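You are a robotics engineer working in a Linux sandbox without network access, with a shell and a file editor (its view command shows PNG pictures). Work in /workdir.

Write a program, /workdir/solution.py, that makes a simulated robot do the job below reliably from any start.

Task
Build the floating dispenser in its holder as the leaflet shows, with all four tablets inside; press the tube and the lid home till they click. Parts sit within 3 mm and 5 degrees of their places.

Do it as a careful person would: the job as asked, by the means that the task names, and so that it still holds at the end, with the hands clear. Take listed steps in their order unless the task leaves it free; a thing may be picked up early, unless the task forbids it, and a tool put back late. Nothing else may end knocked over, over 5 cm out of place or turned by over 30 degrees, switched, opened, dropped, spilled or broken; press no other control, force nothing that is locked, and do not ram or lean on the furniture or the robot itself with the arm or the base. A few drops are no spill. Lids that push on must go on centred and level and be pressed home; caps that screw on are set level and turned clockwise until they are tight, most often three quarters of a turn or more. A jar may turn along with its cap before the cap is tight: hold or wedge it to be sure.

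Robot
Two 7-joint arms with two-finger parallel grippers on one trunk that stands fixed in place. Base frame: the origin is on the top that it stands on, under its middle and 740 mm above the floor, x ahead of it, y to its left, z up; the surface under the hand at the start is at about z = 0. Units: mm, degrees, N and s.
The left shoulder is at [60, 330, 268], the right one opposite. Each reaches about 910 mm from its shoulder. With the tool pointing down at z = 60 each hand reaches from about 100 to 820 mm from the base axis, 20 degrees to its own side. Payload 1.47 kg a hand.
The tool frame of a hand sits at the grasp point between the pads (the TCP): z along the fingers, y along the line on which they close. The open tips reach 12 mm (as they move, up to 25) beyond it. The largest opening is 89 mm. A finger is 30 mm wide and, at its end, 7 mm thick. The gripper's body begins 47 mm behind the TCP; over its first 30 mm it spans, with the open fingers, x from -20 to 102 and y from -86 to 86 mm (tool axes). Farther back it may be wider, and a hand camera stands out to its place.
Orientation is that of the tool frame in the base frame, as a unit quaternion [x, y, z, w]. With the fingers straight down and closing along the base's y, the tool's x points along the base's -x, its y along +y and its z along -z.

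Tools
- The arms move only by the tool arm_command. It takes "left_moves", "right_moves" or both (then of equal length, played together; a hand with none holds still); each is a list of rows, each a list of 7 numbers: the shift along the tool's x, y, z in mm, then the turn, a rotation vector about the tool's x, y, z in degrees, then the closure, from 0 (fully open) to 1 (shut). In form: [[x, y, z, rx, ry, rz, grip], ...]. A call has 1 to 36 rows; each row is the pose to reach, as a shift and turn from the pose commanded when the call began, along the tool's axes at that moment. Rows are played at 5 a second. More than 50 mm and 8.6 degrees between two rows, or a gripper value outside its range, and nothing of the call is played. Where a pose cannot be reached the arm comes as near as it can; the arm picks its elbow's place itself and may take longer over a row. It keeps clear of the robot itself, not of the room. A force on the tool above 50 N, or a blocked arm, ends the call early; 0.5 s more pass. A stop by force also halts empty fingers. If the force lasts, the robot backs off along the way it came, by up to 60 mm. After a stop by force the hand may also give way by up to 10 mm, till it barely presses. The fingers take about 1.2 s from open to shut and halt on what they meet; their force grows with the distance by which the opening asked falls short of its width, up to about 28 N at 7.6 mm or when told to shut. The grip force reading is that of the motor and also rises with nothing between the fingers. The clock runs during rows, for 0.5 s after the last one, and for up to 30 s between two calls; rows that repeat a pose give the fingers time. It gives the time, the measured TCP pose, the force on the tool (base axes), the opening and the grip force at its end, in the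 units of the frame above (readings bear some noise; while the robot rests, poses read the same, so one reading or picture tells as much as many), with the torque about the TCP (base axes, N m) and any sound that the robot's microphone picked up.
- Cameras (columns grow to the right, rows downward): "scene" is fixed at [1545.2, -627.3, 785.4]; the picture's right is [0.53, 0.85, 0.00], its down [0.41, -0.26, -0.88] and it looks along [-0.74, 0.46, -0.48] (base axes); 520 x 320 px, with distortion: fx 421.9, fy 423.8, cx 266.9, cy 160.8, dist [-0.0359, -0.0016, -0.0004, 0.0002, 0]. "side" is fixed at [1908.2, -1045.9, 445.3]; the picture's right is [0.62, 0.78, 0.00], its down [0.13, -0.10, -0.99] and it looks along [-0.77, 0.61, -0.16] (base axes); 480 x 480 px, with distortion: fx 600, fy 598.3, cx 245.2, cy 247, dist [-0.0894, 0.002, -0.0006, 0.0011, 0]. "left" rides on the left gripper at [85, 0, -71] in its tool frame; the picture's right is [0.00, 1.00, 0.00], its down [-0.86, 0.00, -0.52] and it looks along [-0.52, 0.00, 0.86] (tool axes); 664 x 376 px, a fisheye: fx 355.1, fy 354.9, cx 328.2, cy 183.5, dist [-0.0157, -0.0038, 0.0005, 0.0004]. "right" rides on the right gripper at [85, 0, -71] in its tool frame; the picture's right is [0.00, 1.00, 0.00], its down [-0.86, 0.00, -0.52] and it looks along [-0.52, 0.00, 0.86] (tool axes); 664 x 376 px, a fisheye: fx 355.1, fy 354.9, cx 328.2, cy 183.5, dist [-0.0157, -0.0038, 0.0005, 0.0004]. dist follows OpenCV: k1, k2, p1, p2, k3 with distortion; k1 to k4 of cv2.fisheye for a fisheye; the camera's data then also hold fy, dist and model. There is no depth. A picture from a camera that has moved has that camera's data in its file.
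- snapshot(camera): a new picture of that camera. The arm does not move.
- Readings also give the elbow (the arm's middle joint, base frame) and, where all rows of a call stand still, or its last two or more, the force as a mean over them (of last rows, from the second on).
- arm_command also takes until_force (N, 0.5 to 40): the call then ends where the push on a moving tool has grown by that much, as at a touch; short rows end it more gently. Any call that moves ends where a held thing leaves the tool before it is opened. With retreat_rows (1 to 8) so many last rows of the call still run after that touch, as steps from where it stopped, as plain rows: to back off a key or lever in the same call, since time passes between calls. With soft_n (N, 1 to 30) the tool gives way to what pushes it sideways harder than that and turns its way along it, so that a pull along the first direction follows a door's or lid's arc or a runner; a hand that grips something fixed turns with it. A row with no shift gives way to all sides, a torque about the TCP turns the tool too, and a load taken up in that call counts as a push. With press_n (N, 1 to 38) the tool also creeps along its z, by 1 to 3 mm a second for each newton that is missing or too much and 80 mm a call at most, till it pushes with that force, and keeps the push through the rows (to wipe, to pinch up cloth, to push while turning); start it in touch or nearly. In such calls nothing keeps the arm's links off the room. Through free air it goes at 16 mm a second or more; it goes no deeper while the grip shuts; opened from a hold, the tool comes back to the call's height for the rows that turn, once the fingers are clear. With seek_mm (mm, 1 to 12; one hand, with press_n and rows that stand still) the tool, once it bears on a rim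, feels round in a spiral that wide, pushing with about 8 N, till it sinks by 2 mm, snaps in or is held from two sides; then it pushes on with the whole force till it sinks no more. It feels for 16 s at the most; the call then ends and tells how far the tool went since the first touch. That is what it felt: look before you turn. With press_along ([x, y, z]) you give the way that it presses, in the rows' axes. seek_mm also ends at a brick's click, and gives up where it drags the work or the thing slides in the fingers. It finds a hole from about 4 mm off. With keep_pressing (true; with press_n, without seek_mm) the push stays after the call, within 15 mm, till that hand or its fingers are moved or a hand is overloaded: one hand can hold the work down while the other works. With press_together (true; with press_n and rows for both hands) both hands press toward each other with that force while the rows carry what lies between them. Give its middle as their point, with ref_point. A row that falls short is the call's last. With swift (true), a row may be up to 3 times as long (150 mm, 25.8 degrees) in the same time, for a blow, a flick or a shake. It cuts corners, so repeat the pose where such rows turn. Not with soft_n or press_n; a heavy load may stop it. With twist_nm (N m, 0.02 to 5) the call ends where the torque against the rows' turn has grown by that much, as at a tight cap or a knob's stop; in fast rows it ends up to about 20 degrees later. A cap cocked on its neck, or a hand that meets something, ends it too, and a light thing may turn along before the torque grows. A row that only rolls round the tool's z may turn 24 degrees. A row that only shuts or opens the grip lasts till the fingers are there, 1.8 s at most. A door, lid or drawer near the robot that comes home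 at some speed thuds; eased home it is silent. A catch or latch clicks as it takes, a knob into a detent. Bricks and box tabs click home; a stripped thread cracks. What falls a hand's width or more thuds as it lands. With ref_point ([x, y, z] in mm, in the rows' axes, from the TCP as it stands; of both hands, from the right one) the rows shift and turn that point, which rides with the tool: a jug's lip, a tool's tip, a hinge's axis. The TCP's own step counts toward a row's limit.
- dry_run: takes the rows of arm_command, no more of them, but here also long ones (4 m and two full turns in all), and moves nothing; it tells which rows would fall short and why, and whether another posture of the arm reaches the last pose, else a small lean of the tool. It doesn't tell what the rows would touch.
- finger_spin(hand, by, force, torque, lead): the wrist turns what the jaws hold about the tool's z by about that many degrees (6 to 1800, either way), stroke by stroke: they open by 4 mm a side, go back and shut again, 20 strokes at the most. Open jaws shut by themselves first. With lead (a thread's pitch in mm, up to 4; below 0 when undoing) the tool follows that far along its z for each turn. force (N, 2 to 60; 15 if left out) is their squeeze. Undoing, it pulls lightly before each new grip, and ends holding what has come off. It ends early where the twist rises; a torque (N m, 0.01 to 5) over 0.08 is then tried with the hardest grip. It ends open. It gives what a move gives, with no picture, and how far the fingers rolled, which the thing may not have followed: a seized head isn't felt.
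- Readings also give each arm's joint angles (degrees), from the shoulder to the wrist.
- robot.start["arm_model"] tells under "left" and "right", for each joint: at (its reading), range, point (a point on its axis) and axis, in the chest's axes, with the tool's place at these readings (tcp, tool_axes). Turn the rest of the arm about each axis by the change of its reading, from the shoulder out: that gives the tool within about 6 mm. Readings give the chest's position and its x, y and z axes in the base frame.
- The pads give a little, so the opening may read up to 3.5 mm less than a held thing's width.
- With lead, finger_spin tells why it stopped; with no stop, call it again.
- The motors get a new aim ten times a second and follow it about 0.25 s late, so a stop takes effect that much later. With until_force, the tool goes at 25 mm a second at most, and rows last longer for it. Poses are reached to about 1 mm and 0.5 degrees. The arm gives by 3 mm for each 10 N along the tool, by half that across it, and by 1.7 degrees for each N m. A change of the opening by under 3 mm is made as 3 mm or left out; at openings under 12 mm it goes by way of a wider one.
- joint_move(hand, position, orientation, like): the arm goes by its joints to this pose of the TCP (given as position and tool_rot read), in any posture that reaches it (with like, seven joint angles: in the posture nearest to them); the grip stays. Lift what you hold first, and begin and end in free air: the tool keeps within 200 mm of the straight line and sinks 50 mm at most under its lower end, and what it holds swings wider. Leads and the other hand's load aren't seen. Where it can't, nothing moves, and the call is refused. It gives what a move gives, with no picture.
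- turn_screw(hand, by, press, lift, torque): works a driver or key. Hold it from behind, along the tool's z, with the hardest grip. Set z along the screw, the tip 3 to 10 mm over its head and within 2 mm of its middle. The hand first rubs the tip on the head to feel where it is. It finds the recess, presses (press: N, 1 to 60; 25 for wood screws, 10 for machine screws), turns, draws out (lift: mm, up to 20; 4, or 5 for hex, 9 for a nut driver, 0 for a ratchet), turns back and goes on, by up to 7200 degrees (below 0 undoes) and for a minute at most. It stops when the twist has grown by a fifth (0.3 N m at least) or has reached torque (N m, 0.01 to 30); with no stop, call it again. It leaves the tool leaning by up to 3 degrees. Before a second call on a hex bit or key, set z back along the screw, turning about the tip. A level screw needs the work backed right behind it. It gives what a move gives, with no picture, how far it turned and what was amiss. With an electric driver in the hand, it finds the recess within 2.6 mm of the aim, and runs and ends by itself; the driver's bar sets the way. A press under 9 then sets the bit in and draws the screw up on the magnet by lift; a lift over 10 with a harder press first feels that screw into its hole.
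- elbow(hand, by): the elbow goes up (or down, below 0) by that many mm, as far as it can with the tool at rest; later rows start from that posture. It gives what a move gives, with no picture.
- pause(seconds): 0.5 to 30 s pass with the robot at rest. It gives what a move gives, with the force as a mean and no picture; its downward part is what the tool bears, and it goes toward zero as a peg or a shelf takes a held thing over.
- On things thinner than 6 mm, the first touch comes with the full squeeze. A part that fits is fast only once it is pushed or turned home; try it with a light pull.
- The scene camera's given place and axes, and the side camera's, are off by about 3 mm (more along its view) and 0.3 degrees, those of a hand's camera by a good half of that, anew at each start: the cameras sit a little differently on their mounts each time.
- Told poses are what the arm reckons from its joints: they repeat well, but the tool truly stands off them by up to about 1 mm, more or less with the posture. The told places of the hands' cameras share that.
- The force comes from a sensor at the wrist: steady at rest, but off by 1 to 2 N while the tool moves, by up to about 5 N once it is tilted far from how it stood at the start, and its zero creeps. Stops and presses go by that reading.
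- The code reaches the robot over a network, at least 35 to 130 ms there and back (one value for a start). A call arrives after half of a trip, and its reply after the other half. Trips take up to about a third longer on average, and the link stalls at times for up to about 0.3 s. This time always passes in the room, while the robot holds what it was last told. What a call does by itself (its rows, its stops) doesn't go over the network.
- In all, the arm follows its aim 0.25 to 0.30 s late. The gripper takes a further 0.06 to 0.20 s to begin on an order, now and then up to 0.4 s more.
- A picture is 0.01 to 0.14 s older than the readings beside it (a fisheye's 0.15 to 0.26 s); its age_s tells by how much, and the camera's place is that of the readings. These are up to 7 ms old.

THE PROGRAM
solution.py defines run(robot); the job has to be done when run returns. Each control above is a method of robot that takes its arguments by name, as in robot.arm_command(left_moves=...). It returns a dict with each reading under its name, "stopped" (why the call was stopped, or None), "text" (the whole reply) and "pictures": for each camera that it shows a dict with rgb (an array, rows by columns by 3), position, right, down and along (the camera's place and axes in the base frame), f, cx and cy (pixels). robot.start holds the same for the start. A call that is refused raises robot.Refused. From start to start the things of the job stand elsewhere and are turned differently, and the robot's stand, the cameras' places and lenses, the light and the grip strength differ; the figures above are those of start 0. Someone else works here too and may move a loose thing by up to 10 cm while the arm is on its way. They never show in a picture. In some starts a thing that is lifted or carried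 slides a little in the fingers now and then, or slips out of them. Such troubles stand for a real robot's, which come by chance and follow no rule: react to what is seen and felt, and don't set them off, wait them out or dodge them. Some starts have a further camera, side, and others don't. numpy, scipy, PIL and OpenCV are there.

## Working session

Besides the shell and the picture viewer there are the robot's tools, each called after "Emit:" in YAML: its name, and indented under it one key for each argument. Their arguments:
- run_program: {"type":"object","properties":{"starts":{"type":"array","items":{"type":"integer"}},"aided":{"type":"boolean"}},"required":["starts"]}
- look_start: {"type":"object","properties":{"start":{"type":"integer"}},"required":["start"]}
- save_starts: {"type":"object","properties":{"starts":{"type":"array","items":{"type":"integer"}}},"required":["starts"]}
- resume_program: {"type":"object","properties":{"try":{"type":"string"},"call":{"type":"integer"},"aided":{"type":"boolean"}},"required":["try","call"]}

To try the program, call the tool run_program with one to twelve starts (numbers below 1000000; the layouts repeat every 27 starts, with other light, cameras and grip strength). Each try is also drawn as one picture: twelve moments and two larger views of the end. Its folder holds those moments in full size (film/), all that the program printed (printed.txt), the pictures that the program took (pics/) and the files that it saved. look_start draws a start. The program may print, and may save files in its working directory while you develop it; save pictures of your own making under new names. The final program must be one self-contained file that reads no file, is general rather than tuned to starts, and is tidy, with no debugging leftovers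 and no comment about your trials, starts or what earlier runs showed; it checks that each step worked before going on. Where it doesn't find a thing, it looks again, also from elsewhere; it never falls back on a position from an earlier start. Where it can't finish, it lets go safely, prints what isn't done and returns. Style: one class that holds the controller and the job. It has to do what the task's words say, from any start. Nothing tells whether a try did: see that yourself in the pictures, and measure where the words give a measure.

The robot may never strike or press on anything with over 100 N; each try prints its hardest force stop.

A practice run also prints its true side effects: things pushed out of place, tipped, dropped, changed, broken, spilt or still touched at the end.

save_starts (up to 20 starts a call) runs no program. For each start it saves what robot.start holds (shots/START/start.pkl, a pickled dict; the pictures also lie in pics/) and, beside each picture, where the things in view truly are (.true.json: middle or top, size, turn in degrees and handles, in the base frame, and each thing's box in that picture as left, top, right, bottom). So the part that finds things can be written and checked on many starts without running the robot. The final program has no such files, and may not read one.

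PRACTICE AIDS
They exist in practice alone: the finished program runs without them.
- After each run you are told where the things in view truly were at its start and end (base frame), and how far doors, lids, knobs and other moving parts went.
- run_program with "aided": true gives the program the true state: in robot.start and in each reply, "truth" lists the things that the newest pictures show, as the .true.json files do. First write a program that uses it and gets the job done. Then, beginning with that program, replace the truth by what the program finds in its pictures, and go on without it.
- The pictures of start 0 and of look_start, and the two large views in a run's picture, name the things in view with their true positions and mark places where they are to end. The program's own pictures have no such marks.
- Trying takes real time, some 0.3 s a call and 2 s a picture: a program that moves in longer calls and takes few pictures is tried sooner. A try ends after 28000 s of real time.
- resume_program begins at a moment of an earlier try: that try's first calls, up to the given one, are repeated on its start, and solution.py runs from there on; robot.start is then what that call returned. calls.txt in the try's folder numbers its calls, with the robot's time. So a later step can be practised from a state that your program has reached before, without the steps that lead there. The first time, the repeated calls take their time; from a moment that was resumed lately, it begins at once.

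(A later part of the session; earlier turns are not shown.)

```bash
cd /workdir && sed -n 1,420p src/60_job.py
```

```text
# ------------------------------------------------------------------------------------------
# The job
# ------------------------------------------------------------------------------------------
class Setback(Exception):
    """A step went otherwise than planned; the job goes on from a fresh look."""


class Cramped(Setback):
    """No plan was found within the usual margins."""


class HeldUp(Setback):
    """The arm did not follow its rows, though it met nothing."""


class DispenserBuilder:
    def __init__(self, robot):
        self.robot, self.readings = robot, robot.start
        self.chains = {hand: arm_chain(robot.start["arm_model"][hand], robot.start) for hand in HANDS}
        self.opening = dict.fromkeys(HANDS, FULL_OPENING)
        self.mounts = {hand: np.zeros(6) for hand in HANDS}
        self.calibrated = set()
        self.sockets = {}            # the dispenser's axis, as each hand has seen it since the last step
        self.parking, self.parked_arm = {}, {}
        self.active = None           # the hand that is away from its parking place
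        self.held = None             # the part in the active hand, in the tool frame
        self.loose, self.built = [], []
        self.unchecked = None        # the hand that has yet to see the last of the built parts in its place
        self.clicked = False         # since the last part went in
        self.setbacks = 0            # likewise
        self.slack = 0.0             # how much of the room kept round the robot itself may be used up
        self.silent = []             # parts that were pressed without a click
        self.barred = []             # poses at which a hand was held up
        self.refused = []            # postures from which the elbow could not be set right
        self.chance = np.random.default_rng(0)
        self.focus = np.zeros(3)     # where a missing part is looked for first
        self.holder = self.table = self.furniture = None

    def note(self, text):
        print(f"{self.readings['clock']:6.1f} s  {text}", file=LOG, flush=True)
        if text.startswith("setback"): print(f"{self.readings['clock']:6.1f} s  {text[:100]}"); self.dump()

    # ---- readings and plain moves ------------------------------------------------------------
    def pose(self, hand):
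        return (np.array(self.readings[hand + "_position"], float),
                Rotation.from_quat(self.readings[hand + "_tool_rot"]).as_matrix())

    def angles(self, hand):
        return np.array(self.readings[hand + "_joint angles"], float)

    def width(self, hand):
        return self.readings[hand + "_gripper_width"]

    def play(self, hand, poses, **options):
        """Plays poses as rows. Tells whether the call was stopped at a touch that was asked for."""
        for first in range(0, len(poses), CALL_ROWS):
            pos, rot = self.pose(hand)
            rows = [[*(place - pos) @ rot, *turn_between(rot, facing) @ rot, 1 - self.opening[hand] / FULL_OPENING]
                    for place, facing in poses[first:first + CALL_ROWS]]
            self.readings = self.robot.arm_command(**{hand + "_moves": np.array(rows).tolist()}, **options)
            stopped = self.readings["stopped"]
            self.clicked |= "snap" in self.readings["text"].partition("heard:")[2]
            if "heard" in self.readings["text"]: self.debug("heard", self.readings["text"].partition("heard")[2].splitlines()[0])
            if self.held and self.width(hand) < PARTS[self.held.kind].width - 12:
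                self.debug("slip", stopped, self.pose(hand)[0], self.width(hand))
                raise Setback(f"the {self.held.kind} slipped out of the fingers")
            if stopped and options:
                return True
            miss = np.linalg.norm(self.pose(hand)[0] - poses[:first + CALL_ROWS][-1][0])
            if stopped or (miss > 12 and "press_n" not in options):
                self.debug("short", hand, self.pose(hand)[0], poses[:first + CALL_ROWS][-1][0], self.angles(hand), self.readings["text"].splitlines()[-2][:200])
                self.barred += [(hand, *self.pose(hand)), (hand, *poses[-1])]
                raise Setback(stopped) if stopped else HeldUp("the arm fell short")
        return False

    def straight(self, hand, pos, rot=None, step=ROW_SHIFT, **options):
        begin, facing = self.pose(hand)
        rotation = np.zeros(3) if rot is None else turn_between(facing, rot)
        count = int(np.ceil(max(np.linalg.norm(pos - begin) / step, np.linalg.norm(rotation) / ROW_TURN, 1)))
        shares = np.minimum(np.arange(1, count + 2) / count, 1)
        return self.play(hand, [(begin + share * (pos - begin), turn(share * rotation) @ facing) for share in shares],
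                         **options)

    def settle(self, hand, pos, rot):
        """Goes to a pose nearby and corrects what the arm leaves over."""
        for _ in range(4):
            if np.linalg.norm(self.pose(hand)[0] - pos) < 0.45:
                break
            self.straight(hand, pos, rot, step=15)

    def feel(self, hand, pos, force, rot=None):
        """Goes slowly towards a place; tells whether something was touched on the way."""
        return self.straight(hand, pos, rot, step=5, until_force=force)

    def set_fingers(self, hand, opening):
        self.opening[hand] = min(opening, FULL_OPENING)
        self.play(hand, [self.pose(hand)] * 3)

    def joint_move(self, hand, pos, rot, posture):
        self.readings = self.robot.joint_move(
            hand=hand, position=pos.tolist(), orientation=Rotation.from_matrix(rot).as_quat().tolist(),
            like=posture.tolist())
        if self.readings["stopped"]:
            raise Setback(self.readings["stopped"])

    def look(self, hand):
        picture = self.robot.snapshot(camera=hand)["pictures"][hand]
        self.pics = getattr(self, "pics", -1) + 1
        print(self.pics, hand, self.width(hand), *self.mounts[hand], file=PICS, flush=True)
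        return remounted(make_view(picture, self.width(hand)), self.mounts[hand])

    # ---- free space and routes -----------------------------------------------------------------
    def obstacles(self, hand, without=()):
        """What is in the way of a hand, apart from some parts and pieces of furniture."""
        return ([distance for name, distance in self.furniture.items() if name not in without]
                + [part_solid(part) for part in self.loose + self.built if not any(part is each for each in without)]
                + [drum(self.chains[hand].points[0] * [1, 1, 0], UP, PEDESTAL_RADIUS - self.slack / 3, 680)]
                + [self.parked_solid(OTHER[hand])])

    def parked_solid(self, hand):
        return ball_cluster(self.parked_arm[hand] - [0, 0, 0, self.slack])

    def arm_gaps(self, hand, postures):
        """Gaps between the arm's links and the room, the assembly and the other arm."""
        things = [*self.furniture.values(), *map(part_solid, self.built), floor_at(0.0)]
        return clearances([arm_balls(self.chains[hand], each) for each in postures],
                          things + [self.parked_solid(OTHER[hand])])

    def hand_gaps(self, hand, poses, opening, held=None, without=(), floor=None):
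        """Gaps between the hand, with what it holds, and all else."""
        fingers, body = hand_balls(opening)
        balls = np.vstack([fingers, body] + ([part_balls(held)] if held else []))
        gaps = clearances([placed_balls(balls, *pose) for pose in poses], self.obstacles(hand, without))
        low = clearances([placed_balls(body if floor is None else balls, *pose) for pose in poses], [floor_at(floor or 0.0)])
        return np.vstack([gaps, low])

    def postures_along(self, hand, angles, poses):
        """The postures that the arm takes along poses, or None if it can't follow them."""
        postures = [angles]
        for pos, rot in poses:
            postures.append(follow(self.chains[hand], postures[-1], pos, rot))
            if postures[-1] is None or abs(postures[-1] - postures[-2]).max() > 25:
                return None
        return postures

    def spare(self, hand, pos, rot, *ends):
        """The least room (mm) and joint range (degrees) that the arm, with its elbow up, has to spare
        on its way from a pose to some places; below zero if it can't go there."""
        postures = [natural_posture(self.chains[hand], hand, pos, rot)]
        for end in ends if postures[0] is not None else ():
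            line = np.linspace(pos, end, int(np.linalg.norm(end - pos) / 30) + 2)[1:]
            postures += self.postures_along(hand, postures[0], [(place, rot) for place in line]) or [None]
        if any(each is None for each in postures):
            return -1.0
        elbow, wrist = np.array(postures)[:, [3, 5]].T
        return min(elbow.min() - STRAIGHTEST_ELBOW - 3, 171 + self.slack / 6 - elbow.max(), wrist.min() - 12,
                   self.arm_gaps(hand, postures).min() - 9)

    def workable(self, options, now=True):
        """Sorts options (cost, hand, pos, rot, ends, ...) and leaves those that the arm can do, the
        easy ones first. With `now`, there has to be a way from where it is to the first of `ends`;
        without, only easy ones count."""
        tight = []
        for option in sorted(options, key=lambda each: each[0]):
            spare = self.spare(*option[1:4], *option[4])
            if 0 <= spare < 8:
                tight.append(option)
            elif spare >= 8 and (not now or self.route(option[1], option[4][0], option[3]) is not None):
                yield option
        yield from (each for each in tight if now and self.route(each[1], each[4][0], each[3]) is not None)

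    def can_swing(self, hand, first, last):
        """Whether there is room to go from one posture to another by the joints."""
        between = np.linspace(first, last, 7)
        gaps = self.hand_gaps(hand, [forward(self.chains[hand], each)[:2] for each in between], self.width(hand), self.held)
        return is_clear(gaps, 15) and is_clear(self.arm_gaps(hand, between), 8)

    def with_elbow_up(self, hand, angles):
        """A posture without the elbow's sideways drift, if that matters and there is room to take it."""
        chain = self.chains[hand]
        posture = follow(chain, angles, *forward(chain, angles)[:2], elbow_up=True)
        if posture is None or abs(posture - angles).max() < 8 or any(abs(each - angles).max() < 4 for each in self.refused):
            return angles
        return posture if self.can_swing(hand, angles, posture) else angles

    def route(self, hand, pos, rot):
        """The lowest clear way to a pose, as legs between which the elbow is set right, or None."""
        chain, angles = self.chains[hand], self.angles(hand)
        begin, end = polar(chain, hand, *self.pose(hand)), polar(chain, hand, pos, rot)
        begin[3] = angles[6] + 180 + wrap(begin[3] - angles[6] - 180)
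        opening = max(self.width(hand), self.opening[hand])
        for corners in ways_between(begin, end):
            legs = [leg for leg in (sweep(chain, hand, *pair) for pair in zip(corners, corners[1:])) if leg]
            if not is_clear(self.hand_gaps(hand, sum(legs, [self.pose(hand)]), opening, self.held, floor=LOOSE_TOP), 20):
                continue
            postures = [angles]
            for leg in legs:
                more = self.postures_along(hand, self.with_elbow_up(hand, postures[-1]), leg)
                if more is None:
                    break
                postures += more
            else:
                gaps = self.arm_gaps(hand, postures)
                if is_clear(gaps, 8) and gaps[:, -1].min() > 5 and postures[-1][5] > 0:
                    return legs
        return None

    def raise_elbow(self, hand):
        """Sets the elbow right where that is due; tells whether the arm is now as planned."""
        angles = self.angles(hand)
        posture = self.with_elbow_up(hand, angles)
        try:
            if posture is not angles:
                self.joint_move(hand, *self.pose(hand), posture)
        except self.robot.Refused:
            self.debug("refused", hand, angles, posture)
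            self.refused.append(angles)
            return False
        return True

    def travel(self, hand, pos, rot):
        """Moves a hand through free air, after parking the other one."""
        if self.active not in (hand, None):
            self.park(self.active)
        legs = self.route(hand, pos, rot)
        if legs is None:
            raise Cramped("no clear way for the arm")
        self.active = hand
        for leg in legs:
            if not self.raise_elbow(hand):
                return self.travel(hand, pos, rot)
            self.play(hand, leg + leg[-1:])
        self.raise_elbow(hand)

    def park(self, hand):
        """Takes a hand to its parking place, by its joints if there is no other way."""
        chain, roll = self.chains[hand], np.clip(self.angles(hand)[6] + 180, 45, 315)
        pos, rot = cartesian(chain, hand, [*self.parking[hand], roll, 0.0])
        try:
            self.travel(hand, pos, rot)
        except (Cramped, HeldUp):
            posture = natural_posture(chain, hand, pos, rot)
            if not self.can_swing(hand, self.angles(hand), posture):
                raise
            self.joint_move(hand, pos, rot, posture)
        self.active = hand if self.held else None

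    def choose_parking(self, hand):
        """A place high up and as far to the hand's own side as the wall allows."""
        chain = self.chains[hand]
        for outward, radius in ((40, 390), (25, 390), (10, 390), (0, 360), (-10, 320), (-20, 320)):
            place = [SIDE[hand] * outward, radius, 380.0]
            poses = [cartesian(chain, hand, [*place, roll, 0.0]) for roll in range(45, 360, 45)]
            body = [placed_balls(hand_balls(FULL_OPENING)[1], *pose) for pose in poses]
            posture = natural_posture(chain, hand, *poses[3])
            balls = np.vstack([*body, arm_balls(chain, posture)])
            if clearances([balls], self.furniture.values()).min() > 25:
                break
        self.parking[hand] = place
        self.parked_arm[hand] = np.vstack([balls + [0, 0, 0, 15], shoulder_balls(chain, posture)])

    def effort(self, hand, pos, rot):
        """Rough cost of bringing a hand to a pose. It grows near the arm's limits and where the hand
        was held up before, and after setbacks it is blurred so that other choices get their turn."""
        now, then = (polar(self.chains[hand], hand, *pose) for pose in (self.pose(hand), (pos, rot)))
        strain = (max(0.0, abs(then[3] - 180) - 135) / 10 + max(0.0, abs(then[1] - 440) - 150) / 50
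                  + max(0.0, -SIDE[hand] * then[0] - 55) / 10)
        strain += 5 * sum(other == hand and np.linalg.norm(place - pos) < 100
                          and np.linalg.norm(turn_between(facing, rot)) < 35 for other, place, facing in self.barred)
        return (abs(then[3] - self.angles(hand)[6] - 180) / 90 + abs(then[0] - now[0]) / 90 + strain
                + 2 * (hand != self.active) + self.setbacks * self.chance.random())

    # ---- looking -------------------------------------------------------------------------------
    def survey(self):
        """Looks over the table with both hands and finds the furniture and the parts."""
        order = sorted(HANDS, key=lambda hand: SIDE[hand] * self.pose(hand)[0][1])
        for hand in order:
            self.straight(hand, np.maximum(self.pose(hand)[0], [-np.inf, -np.inf, LEAFLET_TOP + 65]))
        views, leaflet = [], None
        for count, (place, tilt) in enumerate(SURVEY_POSES, 1):
            for hand in order:
                pos, rot = np.array(place, float) * [1, SIDE[hand], 1], attitude(0.0, tilt)
                self.joint_move(hand, pos, rot, natural_posture(self.chains[hand], hand, pos, rot))
                views.append(self.look(hand))
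            if count >= 2:
                self.holder, leaflet = find_holder(views), find_leaflet(views)
                if self.holder is not None and leaflet is not None:
                    break
        else:
            raise Setback("the holder and the leaflet were not both found")
        self.table = cv2.convexHull(GROUND[ground_maps(views)["table"] > 0].astype(np.float32))
        self.furniture = furniture(self.holder, leaflet, find_wall(views, self.holder, leaflet))
        self.debug_room = (leaflet, find_wall(views, self.holder, leaflet))
        self.update(views)
        self.note(f"holder at {self.holder[:2].round()}, {len(self.loose)} parts in sight")
        for hand in HANDS:
            self.choose_parking(hand)
        for hand in HANDS:
            self.park(hand)

    def is_open_table(self, place, margin=0.0):
        """Whether a place is on the table, within reach and clear of the furniture."""
        shoulders = min(np.hypot(*(place - chain.points[0])[:2]) for chain in self.chains.values())
        point = np.array([[place[0], place[1], 20.0]])
        return (cv2.pointPolygonTest(self.table, (float(place[0]), float(place[1])), True) > 25 + margin
                and 75 + margin < shoulders < 950
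                and all(self.furniture[name](point)[0] > 8 + margin for name in ("leaflet", "socket", "mast_foot")))

    def update(self, views):
        """Brings the list of loose parts up to date with what some views show."""
        wanted = [LOOKS_LIKE.get(kind, kind) for kind in BUILD_ORDER[len(self.built):]]
        kept = [part for part in self.loose if not any(is_gone(view, part) for view in views)]
        self.loose = []
        for part in find_parts(views, wanted, self.is_open_table, self.built):
            twins = [old for old in kept if np.linalg.norm(old.centre - part.centre) < 30]
            kept = [old for old in kept if not any(old is twin for twin in twins)]
            for twin in twins:
                part.pointing, part.tints = part.pointing + twin.pointing, part.tints + twin.tints
            if part.pointing @ part.axis < 0:
                part.axis = other_way_round(part)
            known = sum(other.kind == part.kind for other in self.loose + kept)
            is_piece = part.kind == "tablet" and any(
                covers(part.view, old, part.centre, 2) for old in kept if old.kind in ("tube", "float"))
            if twins or not is_piece and (part.match > 0.8 or known < wanted.count(part.kind) + (part.kind == "tablet")):
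                self.loose.append(part)
        self.loose += kept

    def forget(self, *parts):
        self.loose = [each for each in self.loose if not any(each is part for part in parts)]

    def viewpoints(self, point, distance, tilts, off_axis, hands=HANDS, yaws=range(0, 360, 15), nearest=0):
        """Poses at least `nearest` ahead of the trunk from which a hand's camera sees a point, the handiest first."""
        options = []
        for hand in hands:
            for rank, rot in ((rank, attitude(yaw, tilt)) for rank, tilt in enumerate(tilts) for yaw in yaws):
                pos = looking_at(point, distance, rot, off_axis)
                if pos[0] > nearest and self.hand_gaps(hand, [(pos, rot)], FULL_OPENING, floor=LOOSE_TOP).min() > 20:
                    options.append((self.effort(hand, pos, rot) + 2 * rank, hand, pos, rot, [pos]))
        return (option[1:4] for option in self.workable(options))

    def calibrate(self, hand):
        """Measures the holder and the mount of a hand's camera from several sides."""
        point, views, yaws = np.array([*self.holder[:2], BOLT_TOP]), [], []
        while len(views) < 5:
            others = [yaw for yaw in range(0, 360, 15)
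                      if all(abs(wrap(yaw - each)) > 55 + 30 * (len(yaws) < 3) for each in yaws)]
            _, pos, rot = next(self.viewpoints(point, 210, (0, -20), 20, [hand], others), (None, None, None))
            if pos is None:
                break
            self.travel(hand, pos, rot)
            views.append(self.look(hand))
            yaws.append(yaw_and_tilt(rot)[0])
            result = fit_holder_and_mount(views, self.holder) if len(views) >= 3 else None
            if result:
                self.holder, self.mounts[hand] = result[0], self.mounts[hand] + result[1]
                self.sockets[hand] = self.holder[:2]
                self.furniture.update(holder_solids(self.holder))
                self.calibrated.add(hand)
                self.debug("calibrated", hand, *result, len(views))
                return
        self.note(f"setback: the {hand} hand has no good view of the holder")

    def candidates(self, kind):
        """The loose parts that may be of a kind. The ballast is the disc with the least tint."""
        parts = [part for part in self.loose if part.kind == LOOKS_LIKE.get(kind, kind)]
        if kind != "ballast" or not parts:
            return parts
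        tint, palest = min(((np.median(part.tints or TINT_LIMIT), part) for part in parts), key=lambda each: each[0])
        return [palest] if tint < TINT_LIMIT or len(parts) > BUILD_ORDER.count("tablet") else []

    def search(self, kind):
        """Looks over the table, outwards from the focus, till a part of that kind is in sight."""
        cells = np.array([[*cell, 10.0] for cell in GROUND[::8, ::8].reshape(-1, 2)])
        cells = cells[[self.is_open_table(cell) for cell in cells]]
        while len(cells) and not self.candidates(kind):
            point = cells[np.linalg.norm(cells - self.focus, axis=1).argmin()]
            unseen = np.linalg.norm(cells - point, axis=1) > 60
            for hand, pos, rot in self.viewpoints(point, 400, (-15, 10), 22, nearest=170):
                self.opening[hand] = FULL_OPENING
                self.travel(hand, pos, rot)
                view = self.look(hand)
                self.update([view])
                unseen &= ~(in_picture(view, project(view, cells), 45) & ~behind_fingers(view, cells, 6.0)
                            & (sight_lines(view, project(view, cells))[:, 2] < -0.7))
                break
            cells = cells[unseen]
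        if not self.candidates(kind):
            if kind == BUILD_ORDER[len(self.built)] and self.active:
                self.count_in(self.active)
            raise Setback(f"no {kind} is on the table")

    def locate(self, hand, part):
        """Measures a loose part from close by; None if it is no longer there."""
        view = self.look(hand)
        self.update([view])
        near = [each for each in self.loose if each.kind == part.kind and np.linalg.norm(each.centre - part.centre) < 30]
        for each in near:
            fit = fit_at_rest(view, each)
            match = outline_match(view, fit, 1.0, 3)[0]
            self.debug("locate", each.kind, fit.centre, fit.centre - each.centre, slant(each.axis), slant(fit.axis), fit.support, float(match), each.view is view, each.tints[:2], each.pointing @ each.axis, self.pics)
            if match + fit.support > 0.9:
                each.centre, each.axis = fit.centre, fit.axis
                each.pointing = fit.axis if each.kind in OPEN_END else each.pointing
                return each
        self.forget(*near)
        return None

    def measure_held(self, hand):
        """Measures how the part sits in the fingers; tells whether that worked."""
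        view, (pos, rot) = self.look(hand), self.pose(hand)
        best = None
        for doubt in (1, 3):
            twists = twists_along(rot, (0, 3.0 * doubt), (2, 3.0 * doubt), (4, 5.0 * doubt), (1, 0.7), (3, 0.5))
            fit = fit_edges([view], in_base(self.held, pos, rot), twists, 3)
            self.debug("held", fit.kind, in_tool(fit, pos, rot).centre, in_tool(fit, pos, rot).centre - self.held.centre, righting_tilt(in_tool(fit, pos, rot)), fit.support, self.width(hand), self.pics)
            best = fit if best is None or fit.support > max(best.support + 0.1, 0.42) else best
            if best.support > 0.55:
                break
        if best.support > 0.3:
            self.held = in_tool(best, pos, rot)
```

```bash
cd /workdir && sed -n 420,860p src/60_job.py
```

```text
            self.held = in_tool(best, pos, rot)
        return best.support > 0.3

    def inspect(self, hand):
        """Looks down on the assembly and measures where its axis stands. Tells whether that
        worked and, if its newest part is unchecked, whether that is in its place."""
        top = max(self.built, key=top_of)
        point = np.array([*top.centre[:2], top_of(top)])
        self.opening[hand] = FULL_OPENING
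        for _, pos, rot in islice(self.viewpoints(point, 135, (-15, 0), 17, [hand]), 0, 12, 4):
            self.travel(hand, pos, rot)
            view = self.look(hand)
            fit = fit_from_above(view, top)
            newest = thing(self.built[-1].kind, [*fit.centre[:2], self.built[-1].centre[2]])
            self.debug("inspect", hand, top.kind, fit.centre, fit.support, self.built[-1].kind, len(self.built), self.pics, is_seated(view, newest), *([float(stack_height(view, newest) - top_of(newest)), np.array(tints([view], newest))] if newest.kind == "tablet" else []))
            if fit.support > 0.45 and (not self.unchecked or is_seated(view, newest)):
                self.sockets[hand] = fit.centre[:2]
                for part in self.built:
                    part.centre[:2] = fit.centre[:2]
                return True
        return False

    def find_axis(self, hand):
        """Has a hand measure where the next part is to go."""
        if not self.built:
            self.calibrate(hand)
        elif not self.inspect(hand):
            raise Setback("the dispenser is not seen as it should be")

    # ---- planning ------------------------------------------------------------------------------
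    def grasps(self, part, lowest, hands, attitudes, without=(), penalty=lambda rot: 0.0):
        """The ways (cost, hand, orientation) to take a part, the best first. For a part that is
        only thought to be there, `without` names the real one."""
        options, opening = [], min(PARTS[part.kind].width + FINGER_ROOM, FULL_OPENING)
        for hand in hands:
            for rot in attitudes:
                pos = grasp_position(part, rot, lowest)
                above = hover_position(part, pos, rot)
                if not 150 < np.linalg.norm((pos - 230 * rot[:, 2] - self.chains[hand].points[0])[:2]) < 760:
                    continue
                line = [(place, rot) for place in np.linspace(above, pos, 5)]
                gap = min(self.hand_gaps(hand, line, opening, without=[part, *without]).min(),
                          self.hand_gaps(hand, line[-1:], PARTS[part.kind].width, without=[part, *without]).min() + 1.5)
                if gap > 3 and (rot[2, 2] < -0.999 or is_clear(
                        self.hand_gaps(hand, line, opening, in_tool(part, pos, rot), [part, *without]), 3)):
                    cost = self.effort(hand, above, rot) + max(0.0, 16 - gap) / 3 + penalty(rot)
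                    options.append((cost, hand, pos, rot, [above]))
        return ((cost, hand, rot) for cost, hand, _, rot, _ in self.workable(options, now=not without))

    def direct_grasp(self, part, without=()):
        """The best way to take an upright part from straight above, or None."""
        attitudes = [attitude(yaw) for yaw in range(0, 360, 10) if slant(part.axis) < 20]
        hands = [hand for hand in HANDS if hand in self.calibrated]
        return next(self.grasps(part, PARTS[part.kind].grip, hands, attitudes, without), None)

    def shifting_grasps(self, part, goal, without=()):
        """The ways to take a part so that it can be left with its axis slanting by `goal`."""
        yaws = (heading(part.axis), heading(-part.axis)) if is_lying(part) else range(0, 360, 10 if self.slack else 20)
        tilts, step = {}, (10 if is_lying(part) else 14) // (2 if self.slack else 1)
        for rot in (attitude(yaw, tilt) for yaw in yaws for tilt in range(-70, 71, step)):
            tilts[rot.tobytes()] = (rot, yaw_and_tilt(rot)[1], righting_tilt(in_tool(part, part.centre, rot), goal))
        return self.grasps(
            part, PARTS[part.kind].lowest, HANDS, [rot for rot, _, last in tilts.values() if abs(last) < 88], without,
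            lambda rot: sum((tilt / 35) ** 2 for tilt in tilts[rot.tobytes()][1:]))

    def free_spots(self, place, radius, without):
        """Places with room for a part and the fingers round it, the nearest and roomiest first."""
        cells = np.array([[*cell, 10.0] for cell in GROUND[::5, ::5].reshape(-1, 2)])
        gap = np.min([distance(cells) for distance in self.obstacles(HANDS[0], without)], axis=0) - radius
        reach = np.array([np.linalg.norm((cells - chain.points[0])[:, :2], axis=1) for chain in self.chains.values()])
        cost = (np.linalg.norm(cells - place, axis=1) + 4 * np.maximum(70 - gap, 0)
                + 3 * np.maximum(abs(reach - 450) - 130, 0).min(0) + 4 * np.maximum(240 - cells[:, 0], 0)
                + 4 * np.maximum(200 - np.linalg.norm(cells[:, :2] - self.holder[:2], axis=1), 0)
                + sum(300 * (np.linalg.norm((cells - pos)[:, :2], axis=1) < 110) for _, pos, _ in self.barred))
        spots = []
        for index in np.argsort(cost):
            if gap[index] > 30 and self.is_open_table(cells[index], radius + 40) and all(
                    np.linalg.norm(cells[index] - spot) > 70 for spot in spots):
                spots.append(cells[index])
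                yield cells[index]

    def resting_place(self, hand, held, goal, part):
        """Where a hand can leave a part that it holds, or will hold, as `held`, the axis slanting by
        `goal`, for the work to go on from there: (the part's middle, the tool's yaw), or None."""
        shape, tilt, lying = PARTS[held.kind], righting_tilt(held, goal), 45 < goal < 135
        radius = max(shape.radius, shape.height / 2 * lying)
        opening = min(shape.width + FINGER_ROOM, FULL_OPENING)
        for spot in islice(self.free_spots(part.centre, radius, [part]), 14):
            options = []
            for yaw in range(0, 360, 20):
                rot = attitude(yaw, tilt)
                axis = rot @ held.axis
                left = thing(held.kind, resting(held.kind, spot, heading(axis) if lying else None).centre, axis)
                pos = left.centre - rot @ held.centre
                ends = [pos + UP * LIFT, hover_position(left, pos, rot)]
                line = [(place, rot) for end in ends for place in np.linspace(end, pos, 4)]
                gap = self.hand_gaps(hand, line, opening, without=[part]).min()
                if gap > 4:
                    options.append((self.effort(hand, ends[0], rot) + max(0.0, 25 - gap) / 4, hand, pos, rot, ends, left, yaw))
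            for *_, left, yaw in islice(self.workable(options, now=held is self.held), 5 if lying else 1):
                if goal > 135 or (next(self.shifting_grasps(left, 0.0, [part]), None) if lying
                                  else self.direct_grasp(left, [part])):
                    return left.centre, yaw
        return None

    def rearrangement(self, part):
        """How a part that can't be built in as it rests gets nearer to that:
        (hand, orientation to take it with, slant to leave it at), or None."""
        lying = lying_slant(part.kind)
        for goal in (0.0, lying) if is_lying(part) else (0.0,) if slant(part.axis) < 45 else (lying, 180.0):
            for _, hand, rot in islice(self.shifting_grasps(part, goal), 8):
                held = in_tool(part, grasp_position(part, rot, PARTS[part.kind].lowest), rot)
                if self.resting_place(hand, held, goal, part):
                    return hand, rot, goal
        return None

    def seat(self, hand, kind):
        """A part as it is to sit in the dispenser, by a hand's own measure of its axis."""
        shape = PARTS[kind]
        below = sum(part.kind == kind for part in self.built) * shape.height
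        return thing(kind, [*self.sockets.get(hand, self.holder[:2]), shape.seat + below + shape.height / 2])

    def mouth(self):
        return max([SOCKET_TOP, *map(top_of, self.built)])

    def holding_pose(self, centre, yaw, goal=0.0):
        """The tool's pose that brings the held part to a place, its axis slanting by `goal`."""
        rot = attitude(yaw, righting_tilt(self.held, goal))
        return centre - rot @ self.held.centre, rot

    def insertion_yaw(self, hand):
        """The best yaw of the tool for building the held part in."""
        shape, seat, options = PARTS[self.held.kind], self.seat(hand, self.held.kind), []
        for yaw in range(0, 360, 15):
            pos, rot = self.holding_pose(seat.centre, yaw)
            above = pos + UP * (self.mouth() + 30 - foot_of(seat))
            pos[2] = max(pos[2], self.mouth() + tip_reach(shape.width) - 15) if seat.kind in DROPPED_IN else pos[2]
            gap = self.hand_gaps(hand, [(above, rot), (pos, rot)], shape.width + 16, None, ["plate", "socket", *self.built]).min()
            if gap > 8:
                options.append((self.effort(hand, above, rot) + max(0.0, 30 - gap) / 10, hand, pos, rot, [above], yaw))
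        for *_, yaw in self.workable(options):
            return yaw
        raise Cramped("the holder is out of this hand's reach")

    # ---- handling ------------------------------------------------------------------------------
    def take(self, hand, part, rot, lowest, kind):
        """Looks at a part from above it, takes it and lifts it."""
        shape, self.focus = PARTS[kind], part.centre.copy()
        self.opening[hand] = min(shape.width + FINGER_ROOM, FULL_OPENING)
        pos = grasp_position(part, rot, lowest)
        self.travel(hand, hover_position(part, pos, rot), rot)
        seen = self.locate(hand, part)
        if seen is None or np.linalg.norm(seen.centre - part.centre) > 14 or seen.axis @ part.axis < 0.97 \
                or not any(seen is each for each in self.candidates(kind)):
            raise Setback(f"the {kind} is not where or as it was seen")
        if is_lying(seen):
            rot = turn([0, 0, wrap(heading(seen.axis) - heading(part.axis))]) @ rot
        target = thing(kind, [*seen.centre[:2], rest_height(kind, is_lying(seen))], seen.axis)
        pos = grasp_position(target, rot, lowest)
        above = hover_position(seen, pos, rot)
        self.straight(hand, above, rot)
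        if self.feel(hand, pos, 6.0) and np.linalg.norm(self.pose(hand)[0] - pos) > 2.5:
            self.barred.append((hand, pos, rot))
            self.straight(hand, above)
            raise Setback(f"the fingers met something on the way to the {kind}")
        self.set_fingers(hand, 0.0)
        width = self.width(hand)
        self.debug("grip", kind, width, self.readings[hand + "_grasp_force"], self.pose(hand)[0] - pos)
        if abs(width - shape.width + 0.7) > 3.2 or (kind == "ballast" and width > WIDEST_BALLAST):
            seen.tints = [1.0] * 99 if kind == "ballast" and abs(width - PARTS["tablet"].width) < 1.6 else seen.tints
            self.set_fingers(hand, shape.width + FINGER_ROOM)
            self.straight(hand, above)
            raise Setback(f"the fingers closed to {width:.1f} mm, which is no {kind}")
        self.forget(seen)
        self.held = in_tool(target, *self.pose(hand))
        self.held.centre[1], self.held.axis = 0.0, unit(self.held.axis * [1, 0, 1])
        self.straight(hand, above, step=25)
        self.measure_held(hand)

    def release(self, hand, room):
        width, self.held = PARTS[self.held.kind].width, None
        self.set_fingers(hand, width + room)

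    def put_down(self, hand, goal):
        """Leaves the held part on a free spot, its axis slanting by `goal`."""
        place = self.resting_place(hand, self.held, goal, in_base(self.held, *self.pose(hand)))
        if place is None:
            raise Cramped(f"there is no room to put the {self.held.kind} down")
        pos, rot = self.holding_pose(*place, goal)
        self.travel(hand, pos + UP * LIFT, rot)
        self.measure_held(hand)
        pos, rot = self.holding_pose(*place, goal)
        self.straight(hand, pos + UP * (LIFT - 10), rot)
        touched = self.feel(hand, pos - 12 * UP, 4.0)
        self.debug("put", self.held.kind, touched, self.pose(hand)[0] - pos, goal)
        if not touched or self.pose(hand)[0][2] > pos[2] + 10:
            self.barred.append((hand, pos, rot))
            raise Setback(f"the {self.held.kind} did not come down on the table")
        part = in_base(self.held, *self.pose(hand))
        self.release(hand, FINGER_ROOM)
        self.focus = part.centre
        self.loose.append(thing(LOOKS_LIKE.get(part.kind, part.kind), place[0], part.axis, view=None, match=1.0, pointing=part.axis,
                                tints=[float(part.kind == "tablet")] * 3))
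        self.straight(hand, hover_position(part, *self.pose(hand)), step=20)

    def fetch(self, kind):
        """Takes a part of a kind upright into a hand, after standing it up or shifting it if need be."""
        for _ in range(5):
            self.search(kind)
            parts = self.candidates(kind)
            options = [(*grasp, part) for part in parts for grasp in [self.direct_grasp(part)] if grasp]
            if options:
                _, hand, rot, part = min(options, key=lambda each: each[0] + 5 * (each[3].match < 0.68))
                if hand in self.sockets:
                    self.take(hand, part, rot, PARTS[kind].grip, kind)
                    return hand
                self.find_axis(hand)
                continue
            part = self.study(min(parts, key=lambda each: np.linalg.norm(each.centre[:2] - self.holder[:2])))
            if part is None or self.direct_grasp(part):
                continue
            plan = self.rearrangement(part)
            if plan is None:
                self.forget(*[part] * (self.slack == MOST_SLACK))
                raise Cramped(f"the {kind} can't be taken where it is")
            self.shift(part, kind, *plan)
        raise Setback(f"the {kind} did not come to hand")

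    def shift(self, part, kind, hand, rot, goal):
        self.take(hand, part, rot, PARTS[kind].lowest, kind)
        self.put_down(hand, goal)

    def clear_way_for_lid(self):
        """Shifts the lid if the float, once it is on, would leave the hand no room to take it."""
        self.search("lid")
        lid = self.candidates("lid")[0]
        self.built.append(thing("float", [*self.holder[:2], PARTS["float"].seat + PARTS["float"].height / 2]))
        has_room = self.direct_grasp(lid, [lid])
        self.built.pop()
        plan = None if has_room or np.linalg.norm(lid.centre[:2] - self.holder[:2]) > 220 else self.rearrangement(lid)
        if plan:
            self.shift(lid, "lid", *plan)

    def study(self, part):
        """Takes a good look at a part; gives it as now known, or None if it is not there."""
        self.focus = part.centre.copy()
        across = [yaw for yaw in range(0, 360, 15) if abs(level(yaw) @ part.axis) < 0.8]
        for hand, pos, rot in self.viewpoints(part.centre, 250, (0, 15, 30, -20), 22, yaws=across):
            self.opening[hand] = FULL_OPENING
            self.travel(hand, pos, rot)
            return self.locate(hand, part)
        self.forget(part)
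        return None

    def insert(self, hand):
        """Lowers the held part onto its seat, or as far as the fingers go with a part that is dropped in."""
        kind, yaw = self.held.kind, self.insertion_yaw(hand)
        shape, seat = PARTS[kind], self.seat(hand, kind)
        over = seat.centre + UP * (self.mouth() - foot_of(seat))
        self.travel(hand, *self.holding_pose(over + 30 * UP, yaw))
        for _ in range(3):
            if not self.measure_held(hand) or abs(righting_tilt(self.held)) > 12:
                raise Setback(f"the {kind} sits badly in the fingers")
            pos, rot = self.holding_pose(over + 8 * UP, yaw)
            self.straight(hand, pos, rot, step=15)
            self.settle(hand, pos, rot)
            pos = self.holding_pose(seat.centre, yaw)[0]
            if kind in DROPPED_IN:
                pos[2] = self.mouth() + tip_reach(shape.width)
            self.feel(hand, pos - 6 * UP, 3.0 if kind in DROPPED_IN else 5.0)
            self.debug("down", kind, self.pose(hand)[0] - pos, self.readings[hand + "_wrist_force"], self.readings["stopped"] is not None)
            if self.pose(hand)[0][2] > pos[2] + 4:
                self.play(hand, [self.pose(hand)] * 3, press_n=8, seek_mm=3)
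                self.debug("seek", kind, self.pose(hand)[0] - pos, self.readings[hand + "_wrist_force"], self.readings["stopped"], self.readings["text"].splitlines()[-2][:200])
                self.ease_off(hand)
            if self.pose(hand)[0][2] < pos[2] + 4:
                return
            self.straight(hand, [*self.pose(hand)[0][:2], self.holding_pose(over, yaw)[0][2] + 20], step=15)
        raise Setback(f"the {kind} does not go in")

    def ease_off(self, hand):
        self.play(hand, [self.pose(hand)] * 5, press_n=2)
        self.debug("eased", self.pose(hand)[0], self.readings[hand + "_wrist_force"], self.clicked)

    def press(self, hand, kind):
        """Presses straight down, harder each time, till a click is heard, and eases off."""
        for force in PRESS_FORCES[kind]:
            if not self.clicked:
                self.play(hand, [self.pose(hand)] * 5, press_n=force)
                self.debug("press", force, self.pose(hand)[0], self.readings[hand + "_wrist_force"], self.clicked)
        self.ease_off(hand)

    def press_from_above(self, hand, part):
        """Presses a part home with the finger tips."""
        pos = part.centre + UP * (PARTS[part.kind].height / 2 + tip_reach(PRESSING_OPENING))
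        attitudes = [attitude(yaw) for yaw in range(0, 360, 15)]
        for _, _, rot in islice(self.grasps(part, PARTS[part.kind].height, [hand], attitudes, self.built), 1):
            self.opening[hand] = PRESSING_OPENING
            self.travel(hand, pos + 40 * UP, rot)
            self.settle(hand, pos + 20 * UP, rot)
            if self.feel(hand, pos - 5 * UP, 5.0):
                self.press(hand, part.kind)
            self.straight(hand, pos + 50 * UP, step=20)

    def build_in(self, hand):
        """Puts the held part into the dispenser and presses it home if it is one that clicks."""
        kind = self.held.kind
        self.insert(hand)
        if kind in PRESS_FORCES:
            self.press(hand, kind)
        if kind in DROPPED_IN:
            self.straight(hand, self.pose(hand)[0] + 1.2 * UP)
        self.count_in(hand)
        self.release(hand, 8.0 if kind in DROPPED_IN else 16.0)
        self.straight(hand, [*self.pose(hand)[0][:2], self.mouth() + 55], step=20)

    def count_in(self, hand):
        """Takes the next part to be in the dispenser, until that hand has checked it."""
        self.built.append(self.seat(hand, BUILD_ORDER[len(self.built)]))
        self.sockets, self.unchecked = {}, hand

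    def check(self, hand):
        """Makes sure that the newest part is in its place and has clicked if it should."""
        part = self.built[-1]
        if not self.inspect(hand):
            self.built.pop()
            self.unchecked = None
            raise Setback(f"the {part.kind} is not seen in its place")
        for _ in range(2):
            if part.kind in PRESS_FORCES and not self.clicked:
                self.press_from_above(hand, part)
                self.sockets = {}
        if part.kind in PRESS_FORCES and not self.clicked:
            self.silent.append(part.kind)
        self.note(f"the {part.kind} is in")
        self.unchecked, self.clicked, self.setbacks, self.slack = None, False, 0, 0.0

    def back_off(self, hand):
        """Draws a hand up into free air; each setback in a row tries it in another direction."""
        pos, rot = self.pose(hand)
        shoulder = min((chain.points[0] for chain in self.chains.values()), key=lambda each: np.linalg.norm(each - pos))
        way = UP + (-rot[:, 2], 0.0, level(heading(pos - shoulder)))[(self.setbacks - 1) % 3]
        floor = LOOSE_TOP
        if np.linalg.norm(pos[:2] - self.holder[:2]) < 120:
            way, floor = UP - rot[:, 2], self.mouth()
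        balls = np.vstack([hand_balls(self.width(hand))[0]] + ([part_balls(self.held)] if self.held else []))
        rise = floor + 20 - placed_balls(balls, pos, rot)[:, 2].min()
        self.straight(hand, pos + way / way[2] * max(rise, 0.0), step=20)

    def recover(self):
        """Gets the active hand empty and into free air after a setback."""
        hand = self.active
        if hand is None:
            return
        if self.held and self.width(hand) < PARTS[self.held.kind].width - 6:
            kind, self.focus, self.held = self.held.kind, self.pose(hand)[0] * [1, 1, 0], None
            if np.linalg.norm(self.focus[:2] - self.holder[:2]) < 90 and kind == BUILD_ORDER[len(self.built)]:
                self.count_in(hand)
        if self.held is None:
            self.opening[hand] = max(self.width(hand), self.opening[hand], 30.0)
        self.back_off(hand)
        if self.setbacks % 3 == 2:
            self.park(hand)
        if self.held:
            self.sockets = {}
            self.put_down(hand, self.resting_slant(hand))

    def resting_slant(self, hand):
        """The slant of the held part's axis at which it is easiest to put down, upright if that can be."""
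        part = in_base(self.held, *self.pose(hand))
        goals = [goal for goal in (0.0, lying_slant(part.kind), 180.0) if abs(righting_tilt(self.held, goal)) < 88]
        return next((goal for goal in goals if self.resting_place(hand, self.held, goal, part)), 0.0)

    def let_go(self):
        """Leaves the hands empty and out of the way; a part that can't be taken elsewhere is lowered where it is."""
        for attempt in range(6):
            self.setbacks = attempt + 1
            try:
                if self.held and attempt >= 3:
                    self.feel(self.active, self.pose(self.active)[0] * [1, 1, 0], 4.0)
                    self.release(self.active, FINGER_ROOM)
                self.recover()
                if self.active:
                    self.park(self.active)
                return
            except (Setback, self.robot.Refused) as setback:
                self.note(f"setback: {setback}")

    # ---- the whole job -------------------------------------------------------------------------
    def advance(self):
        """Builds the next part in."""
        if self.setbacks:
            self.recover()
        for hand in HANDS:
            if hand not in self.calibrated and not self.built:
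                self.calibrate(hand)
        if not self.unchecked:
            kind = BUILD_ORDER[len(self.built)]
            if kind == "float" and self.setbacks < 3:
                self.clear_way_for_lid()
            self.build_in(self.fetch(kind))
        self.check(self.unchecked)

    def run(self):
        try:
            self.survey()
            while self.unchecked or len(self.built) < len(BUILD_ORDER):
                try:
                    self.advance()
                except (Setback, self.robot.Refused) as setback:
                    self.note(f"setback: {setback}")
                    self.setbacks += 1
                    self.slack = min(self.slack + 10 * isinstance(setback, Cramped), MOST_SLACK)
                    if self.setbacks > MOST_SETBACKS:
                        raise
        except (Setback, self.robot.Refused) as setback:
            print(f"Stopped: {setback}.")
        undone = [f"the {kind} is not in" for kind in BUILD_ORDER[len(self.built) - bool(self.unchecked):]]
        undone += [f"the {kind} did not click" for kind in self.silent]
        self.let_go()
        print("Not done: " + "; ".join(undone) + "." if undone else "Done: the dispenser is built.")

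    def dump(self):
        import pickle
        strip = lambda parts: [SimpleNamespace(**{**vars(each), "view": None}) for each in parts]
        state = {k: v for k, v in vars(self).items() if k not in ("robot", "furniture", "readings", "loose")}
        state.update(loose=strip(self.loose), readings={k: v for k, v in self.readings.items() if k != "pictures"})
        pickle.dump(state, open(f"state{self.readings['clock']:.0f}.pkl", "wb"))

    def debug(self, *values):
        np.set_printoptions(precision=2, suppress=True, linewidth=200)
        print(f"{self.readings['clock']:6.1f}  .", *(round(each, 2) if isinstance(each, float) else np.round(each, 2) if isinstance(each, list) and not any(isinstance(x, str) for x in each) else each for each in values), file=LOG, flush=True)


LOG, PICS = open("log.txt", "w"), open("pics.txt", "w")


def run(robot):
    DispenserBuilder(robot).run()
```

```bash
cd /workdir && cat dev/st.py dev/resume.py dev/build.sh dev/ed.py dev/pv.py; cat runs/027_start135/log.txt | cut -c1-220 | tail -70
```

```text
# loads a dumped state into the mock
__name__='x'; exec(open('/workdir/dev/mock.py').read())
np.set_printoptions(precision=1,suppress=True,linewidth=200)
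def load(run,clock):
    S=pickle.load(open(f'/workdir/runs/{run}/state{clock}.pkl','rb')); n=int(run.split('start')[1])%27 or 27
    r=Robot(n); r.st=dict(S['readings']); r.ch=S['chains']; m=Mock(r); m.n=n; m.tr=[]; vars(m).update(S)
    m.furniture=furniture(m.holder,*S['debug_room']); r.w=PARTS[m.held.kind].width-.5 if m.held else 0
    for p in m.loose:
        if not hasattr(p,'pointing'): p.pointing=p.axis
    return m
def names(m,hand): return list(m.furniture)+[p.kind for p in m.loose+m.built]+['pedestal','other','floor']
def show(m):
    h=m.active; print('active',h,'held',m.held and m.held.kind,'slack',m.slack,'setbacks',m.setbacks)
    for h in HANDS:
        g=m.hand_gaps(h,[m.pose(h)],m.width(h),m.held if h==m.active else None,floor=LOOSE_TOP)[:,0]; a=m.arm_gaps(h,[m.angles(h)])[:,0]
        print(h,m.pose(h)[0],polar(m.chains[h],h,*m.pose(h)),m.angles(h),'hand',names(m,h)[g.argmin()],g.min().round(),'arm',(list(m.furniture)+[p.kind for p in m.built]+['floor','other'])[a.argmin()],a.min().round())
def why(m,hand,pos,rot):
    chain,angles=m.chains[hand],m.angles(hand); b,e=polar(chain,hand,*m.pose(hand)),polar(chain,hand,pos,rot); b[3]=angles[6]+180+wrap(b[3]-angles[6]-180); out=[]
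    for corners in ways_between(b,e):
        legs=[l for l in (sweep(chain,hand,*p) for p in zip(corners,corners[1:])) if l]
        g=m.hand_gaps(hand,sum(legs,[m.pose(hand)]),max(m.width(hand),m.opening[hand]),m.held,floor=LOOSE_TOP)
        if not is_clear(g,20): out.append('H:'+names(m,hand)[(g.min(1)-np.minimum(g[:,[0,-1]].min(1)-2,20)).argmin()]); continue
        P=[angles]
        for i,l in enumerate(legs):
            more=m.postures_along(hand,m.with_elbow_up(hand,P[-1]),l)
            if more is None: out.append(f'K{i}'); break
            P+=more
        else:
            g=m.arm_gaps(hand,P); out.append('ok' if is_clear(g,8) and g[:,-1].min()>5 and P[-1][5]>0 else f'A{g.min(1).argmin()}' if P[-1][5]>0 else 'wrist')
    print(b,e,*out)


def run(robot):
    import pickle
    S = pickle.load(open(STATE, "rb"))
    robot.start.setdefault("arm_model", None)
    b = DispenserBuilder.__new__(DispenserBuilder)
    vars(b).update(S)
    b.robot, b.readings, b.pics = robot, robot.start, -1
    b.furniture = furniture(b.holder, *S["debug_room"])
    b.survey = lambda: None
    b.setbacks, b.slack = 2, 0.0
    if globals().get("ONLY_PARK"):
        try:
            b.recover()
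            print("parked", b.pose("left")[0], b.angles("left"), b.pose("right")[0], b.angles("right"))
        except Exception as e:
            print("failed", repr(e), b.angles("left"), b.angles("right"))
        return
    b.run()
#!/bin/bash
# usage: build.sh [extra dev files appended]
cd /workdir; cat src/*.py "$@" > solution.py; python -c "import ast;ast.parse(open('/workdir/solution.py').read())"
P,V,F,A,J=['/workdir/src/%s.py'%n for n in ('20_parts','30_vision','40_finding','50_arms','60_job')]; H='/workdir/src/10_head.py'
def sub(path, old, new):
    s=open(path).read(); assert s.count(old)==1,(path,old,s.count(old)); open(path,'w').write(s.replace(old,new))
def between(path, a, b, new):
    s=open(path).read(); assert s.count(a)==1,(a,s.count(a)); i=s.index(a); j=s.index(b,i); open(path,'w').write(s[:i]+new+s[j:])
# pv.py run idx idx ... : tiles raw pictures
exec(open('/workdir/dev/rl.py').read())
ims=[]; run=None
for a in sys.argv[1:]:
    if not a.isdigit(): run=a; continue
    im=bgr(runview(run,int(a)),1.3); cv2.putText(im,f'{run[4:]} #{a}',(5,20),0,.6,(0,255,255),2); ims.append(im)
tile(ims,2 if len(ims)<=6 else 3,size=None if len(ims)<=6 else (470,266))
 181.4 s  setback: the tablet is not where or as it was seen
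 194.2  . inspect left tube [598.92 -21.18  92.49] 0.78 tube 3 28 True
 196.9  . locate tablet [482.26  64.05   8.  ] [-0.44  0.33  0.  ] 0.0 0.0 0.81 0.96 True [0.46 0.48] 0.0 29
 203.9  . grip tablet 35.2 27.7 [ 0.14 -0.95  0.24]
 205.1  . slip stopped in row 4 (left hand): the held thing left the tool; the commanded pose is now the measured one [482.3  64.8 104.6] 0.0
 205.1 s  setback: the tablet slipped out of the fingers
 211.1  . locate tablet [617.51  92.18   8.  ] [-0.56  0.1   0.  ] 0.0 0.0 0.83 0.96 True [0.47 0.48] 0.0 30
 218.1  . grip tablet 36.1 27.1 [-0.41  0.22 -0.26]
 219.4  . held tablet [ 0.39  0.41 23.33] [0.15 0.41 0.33] 0.22 0.68 35.6 31
 222.8  . held tablet [ 0.12  0.65 23.36] [-0.27  0.24  0.02] 0.27 0.72 35.6 32
 229.8  . down tablet [-0.24  0.02  0.44] [-0.3  0.1  0.1] True
 232.2  . heard : thud
 235.2  . inspect left tube [598.58 -21.91  92.43] 0.74 tablet 4 33 True -2.7 [0.5]
 235.2 s  the tablet is in
 237.7  . locate tablet [481.18  63.87   8.  ] [-0.3   0.15  0.  ] 0.0 0.0 0.82 0.96 True [0.45 0.44] 0.0 34
 244.6  . grip tablet 36.1 28.0 [-0.08 -0.07 -0.16]
 246.0  . held tablet [-0.04  0.34 23.23] [-0.04  0.34  0.13] 0.48 0.73 36.1 35
 249.3  . held tablet [-0.01  0.34 22.56] [ 0.02  0.   -0.67] 0.46 0.69 36.1 36
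 253.3  . down tablet [ 0.32 -0.37  0.24] [-0.3  0.   0.6] True
 255.7  . heard : thud
 258.3  . inspect left tube [598.95 -21.56  92.46] 0.69 tablet 5 37 True -0.2 [0.49]
 258.3 s  the tablet is in
 263.1  . locate tablet [673.97  20.22   8.  ] [-0.14  0.03  0.  ] 0.0 0.0 0.63 0.92 True [0.48 0.46] 0.0 38
 263.1 s  setback: the tablet can't be taken where it is
 268.6  . locate tablet [673.52  21.71   8.  ] [ 0.2  -0.75  0.  ] 0.0 0.0 0.81 0.92 True [0.48 0.48] 0.0 39
 268.6 s  setback: the tablet can't be taken where it is
 281.0  . locate tablet [673.39  21.16   8.  ] [-0.35  0.04  0.  ] 0.0 0.0 0.66 0.92 True [0.48 0.48] 0.0 40
 281.0 s  setback: the tablet can't be taken where it is
 285.9  . locate tablet [673.12  21.88   8.  ] [-0.22 -0.18  0.  ] 0.0 0.0 0.63 0.92 True [0.48 0.48] 0.0 41
 285.9 s  setback: the tablet can't be taken where it is
 291.7  . locate tablet [736.81   0.21   8.  ] [ 0.19 -0.7   0.  ] 0.0 0.0 0.8 0.96 True [0.45 0.45] 0.0 42
 303.8  . locate tablet [737.46  -2.26   8.  ] [0.05 0.36 0.  ] 0.0 0.0 0.63 0.96 True [0.47 0.45] 0.0 43
 310.8  . grip tablet 35.6 26.7 [-0.36  0.56 -0.17]
 312.4  . held tablet [-3.54  0.1  21.72] [-0.52  0.1  -0.21] -14.18 0.78 35.6 44
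 317.7  . held tablet [-3.61  0.61 22.15] [-0.06  0.51  0.43] -13.58 0.82 35.6 45
 322.5  . put tablet True [ 0.38 -0.56 -0.37] 0.0
 341.2  . inspect right tube [599.03 -21.93  92.59] 0.61 tablet 5 46 True 0.3 [0.52]
 345.3  . locate tablet [ 550.32 -225.64    8.  ] [-0.51  0.39  0.  ] 0.0 0.0 0.76 0.96 True [0.48 1.  ] 1.0 47
 352.1  . grip tablet 36.1 28.1 [-0.22 -0.46  0.04]
 353.5  . held tablet [-0.11  0.19 23.21] [-0.15  0.19 -0.1 ] 0.71 0.74 36.1 48
 357.1  . held tablet [-0.34  0.41 23.07] [-0.23  0.22 -0.14] 0.25 0.7 36.1 49
 362.2  . down tablet [ 0.44 -0.15 -0.96] [-0.2 -0.5  1.3] True
 367.9  . inspect right tube [599.15 -21.88  92.68] 0.82 tablet 6 50 True -0.95 [0.54]
 367.9 s  the tablet is in
 382.2  . locate tablet [672.96  21.71   8.  ] [0.   0.78 0.  ] 0.0 0.0 0.69 0.92 True [0.47 0.48] 0.0 51
 382.2 s  setback: the tablet can't be taken where it is
 385.5  . locate tablet [673.06  21.66   8.  ] [-0.12  0.53  0.  ] 0.0 0.0 0.57 0.62 True [0.46 0.47] 0.0 52
 385.5 s  setback: the tablet can't be taken where it is
 397.9  . locate tablet [673.05  20.99   8.  ] [-0.1   0.47  0.  ] 0.0 0.0 0.66 0.92 True [0.47 0.46] 0.0 53
 397.9 s  setback: the tablet can't be taken where it is
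 402.4  . locate tablet [673.58  21.37   8.  ] [0.53 0.38 0.  ] 0.0 0.0 0.5 0.6 False [0.47 0.46] 0.0 54
 402.4 s  setback: the tablet can't be taken where it is
 412.0  . locate tablet [671.97  21.54   8.  ] [ 0.01 -0.    0.  ] 0.0 0.0 0.69 0.82 True [0.47 0.48] 0.0 57
 412.0 s  setback: the tablet can't be taken where it is
 430.8  . locate tablet [673.44  21.23   8.  ] [-0.1   0.13  0.  ] 0.0 0.0 0.46 0.63 True [0.48 0.46] 0.0 60
 430.8 s  setback: the tablet can't be taken where it is
 441.9  . locate tablet [671.6   21.31   8.  ] [0.02 0.33 0.  ] 0.0 0.0 0.53 0.63 True [0.47 0.48] 0.0 63
 441.9 s  setback: the tablet can't be taken where it is
 454.9  . locate tablet [673.07  21.11   8.  ] [-0.2   0.41  0.  ] 0.0 0.0 0.56 0.63 True [0.47 0.46] 0.0 65
 454.9 s  setback: the tablet can't be taken where it is
 496.1  . locate tablet [674.08  21.27   8.  ] [ 1.61 -0.76  0.  ] 0.0 0.0 0.45 0.58 False [0.47] 0.0 68
 496.1 s  setback: the tablet can't be taken where it is
 512.9  . locate tablet [673.75  20.09   8.  ] [-0.11 -0.49  0.  ] 0.0 0.0 0.83 0.91 True [0.47 0.46] 0.0 70
 512.9 s  setback: the tablet can't be taken where it is
 521.5  . locate tablet [673.53  20.88   8.  ] [-0.24 -0.13  0.  ] 0.0 0.0 0.63 0.92 True [0.47 0.48] 0.0 72
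 521.5 s  setback: the tablet can't be taken where it is
 539.9  . locate tablet [672.75  21.36   8.  ] [-0.17  0.33  0.  ] 0.0 0.0 0.69 0.92 True [0.46 0.47] 0.0 74
 539.9 s  setback: the tablet can't be taken where it is
 556.5  . locate tablet [673.13  21.67   8.  ] [-0.42 -0.32  0.  ] 0.0 0.0 0.68 0.92 True [0.48 0.45] 0.0 77
 556.5 s  setback: the tablet can't be taken where it is
```

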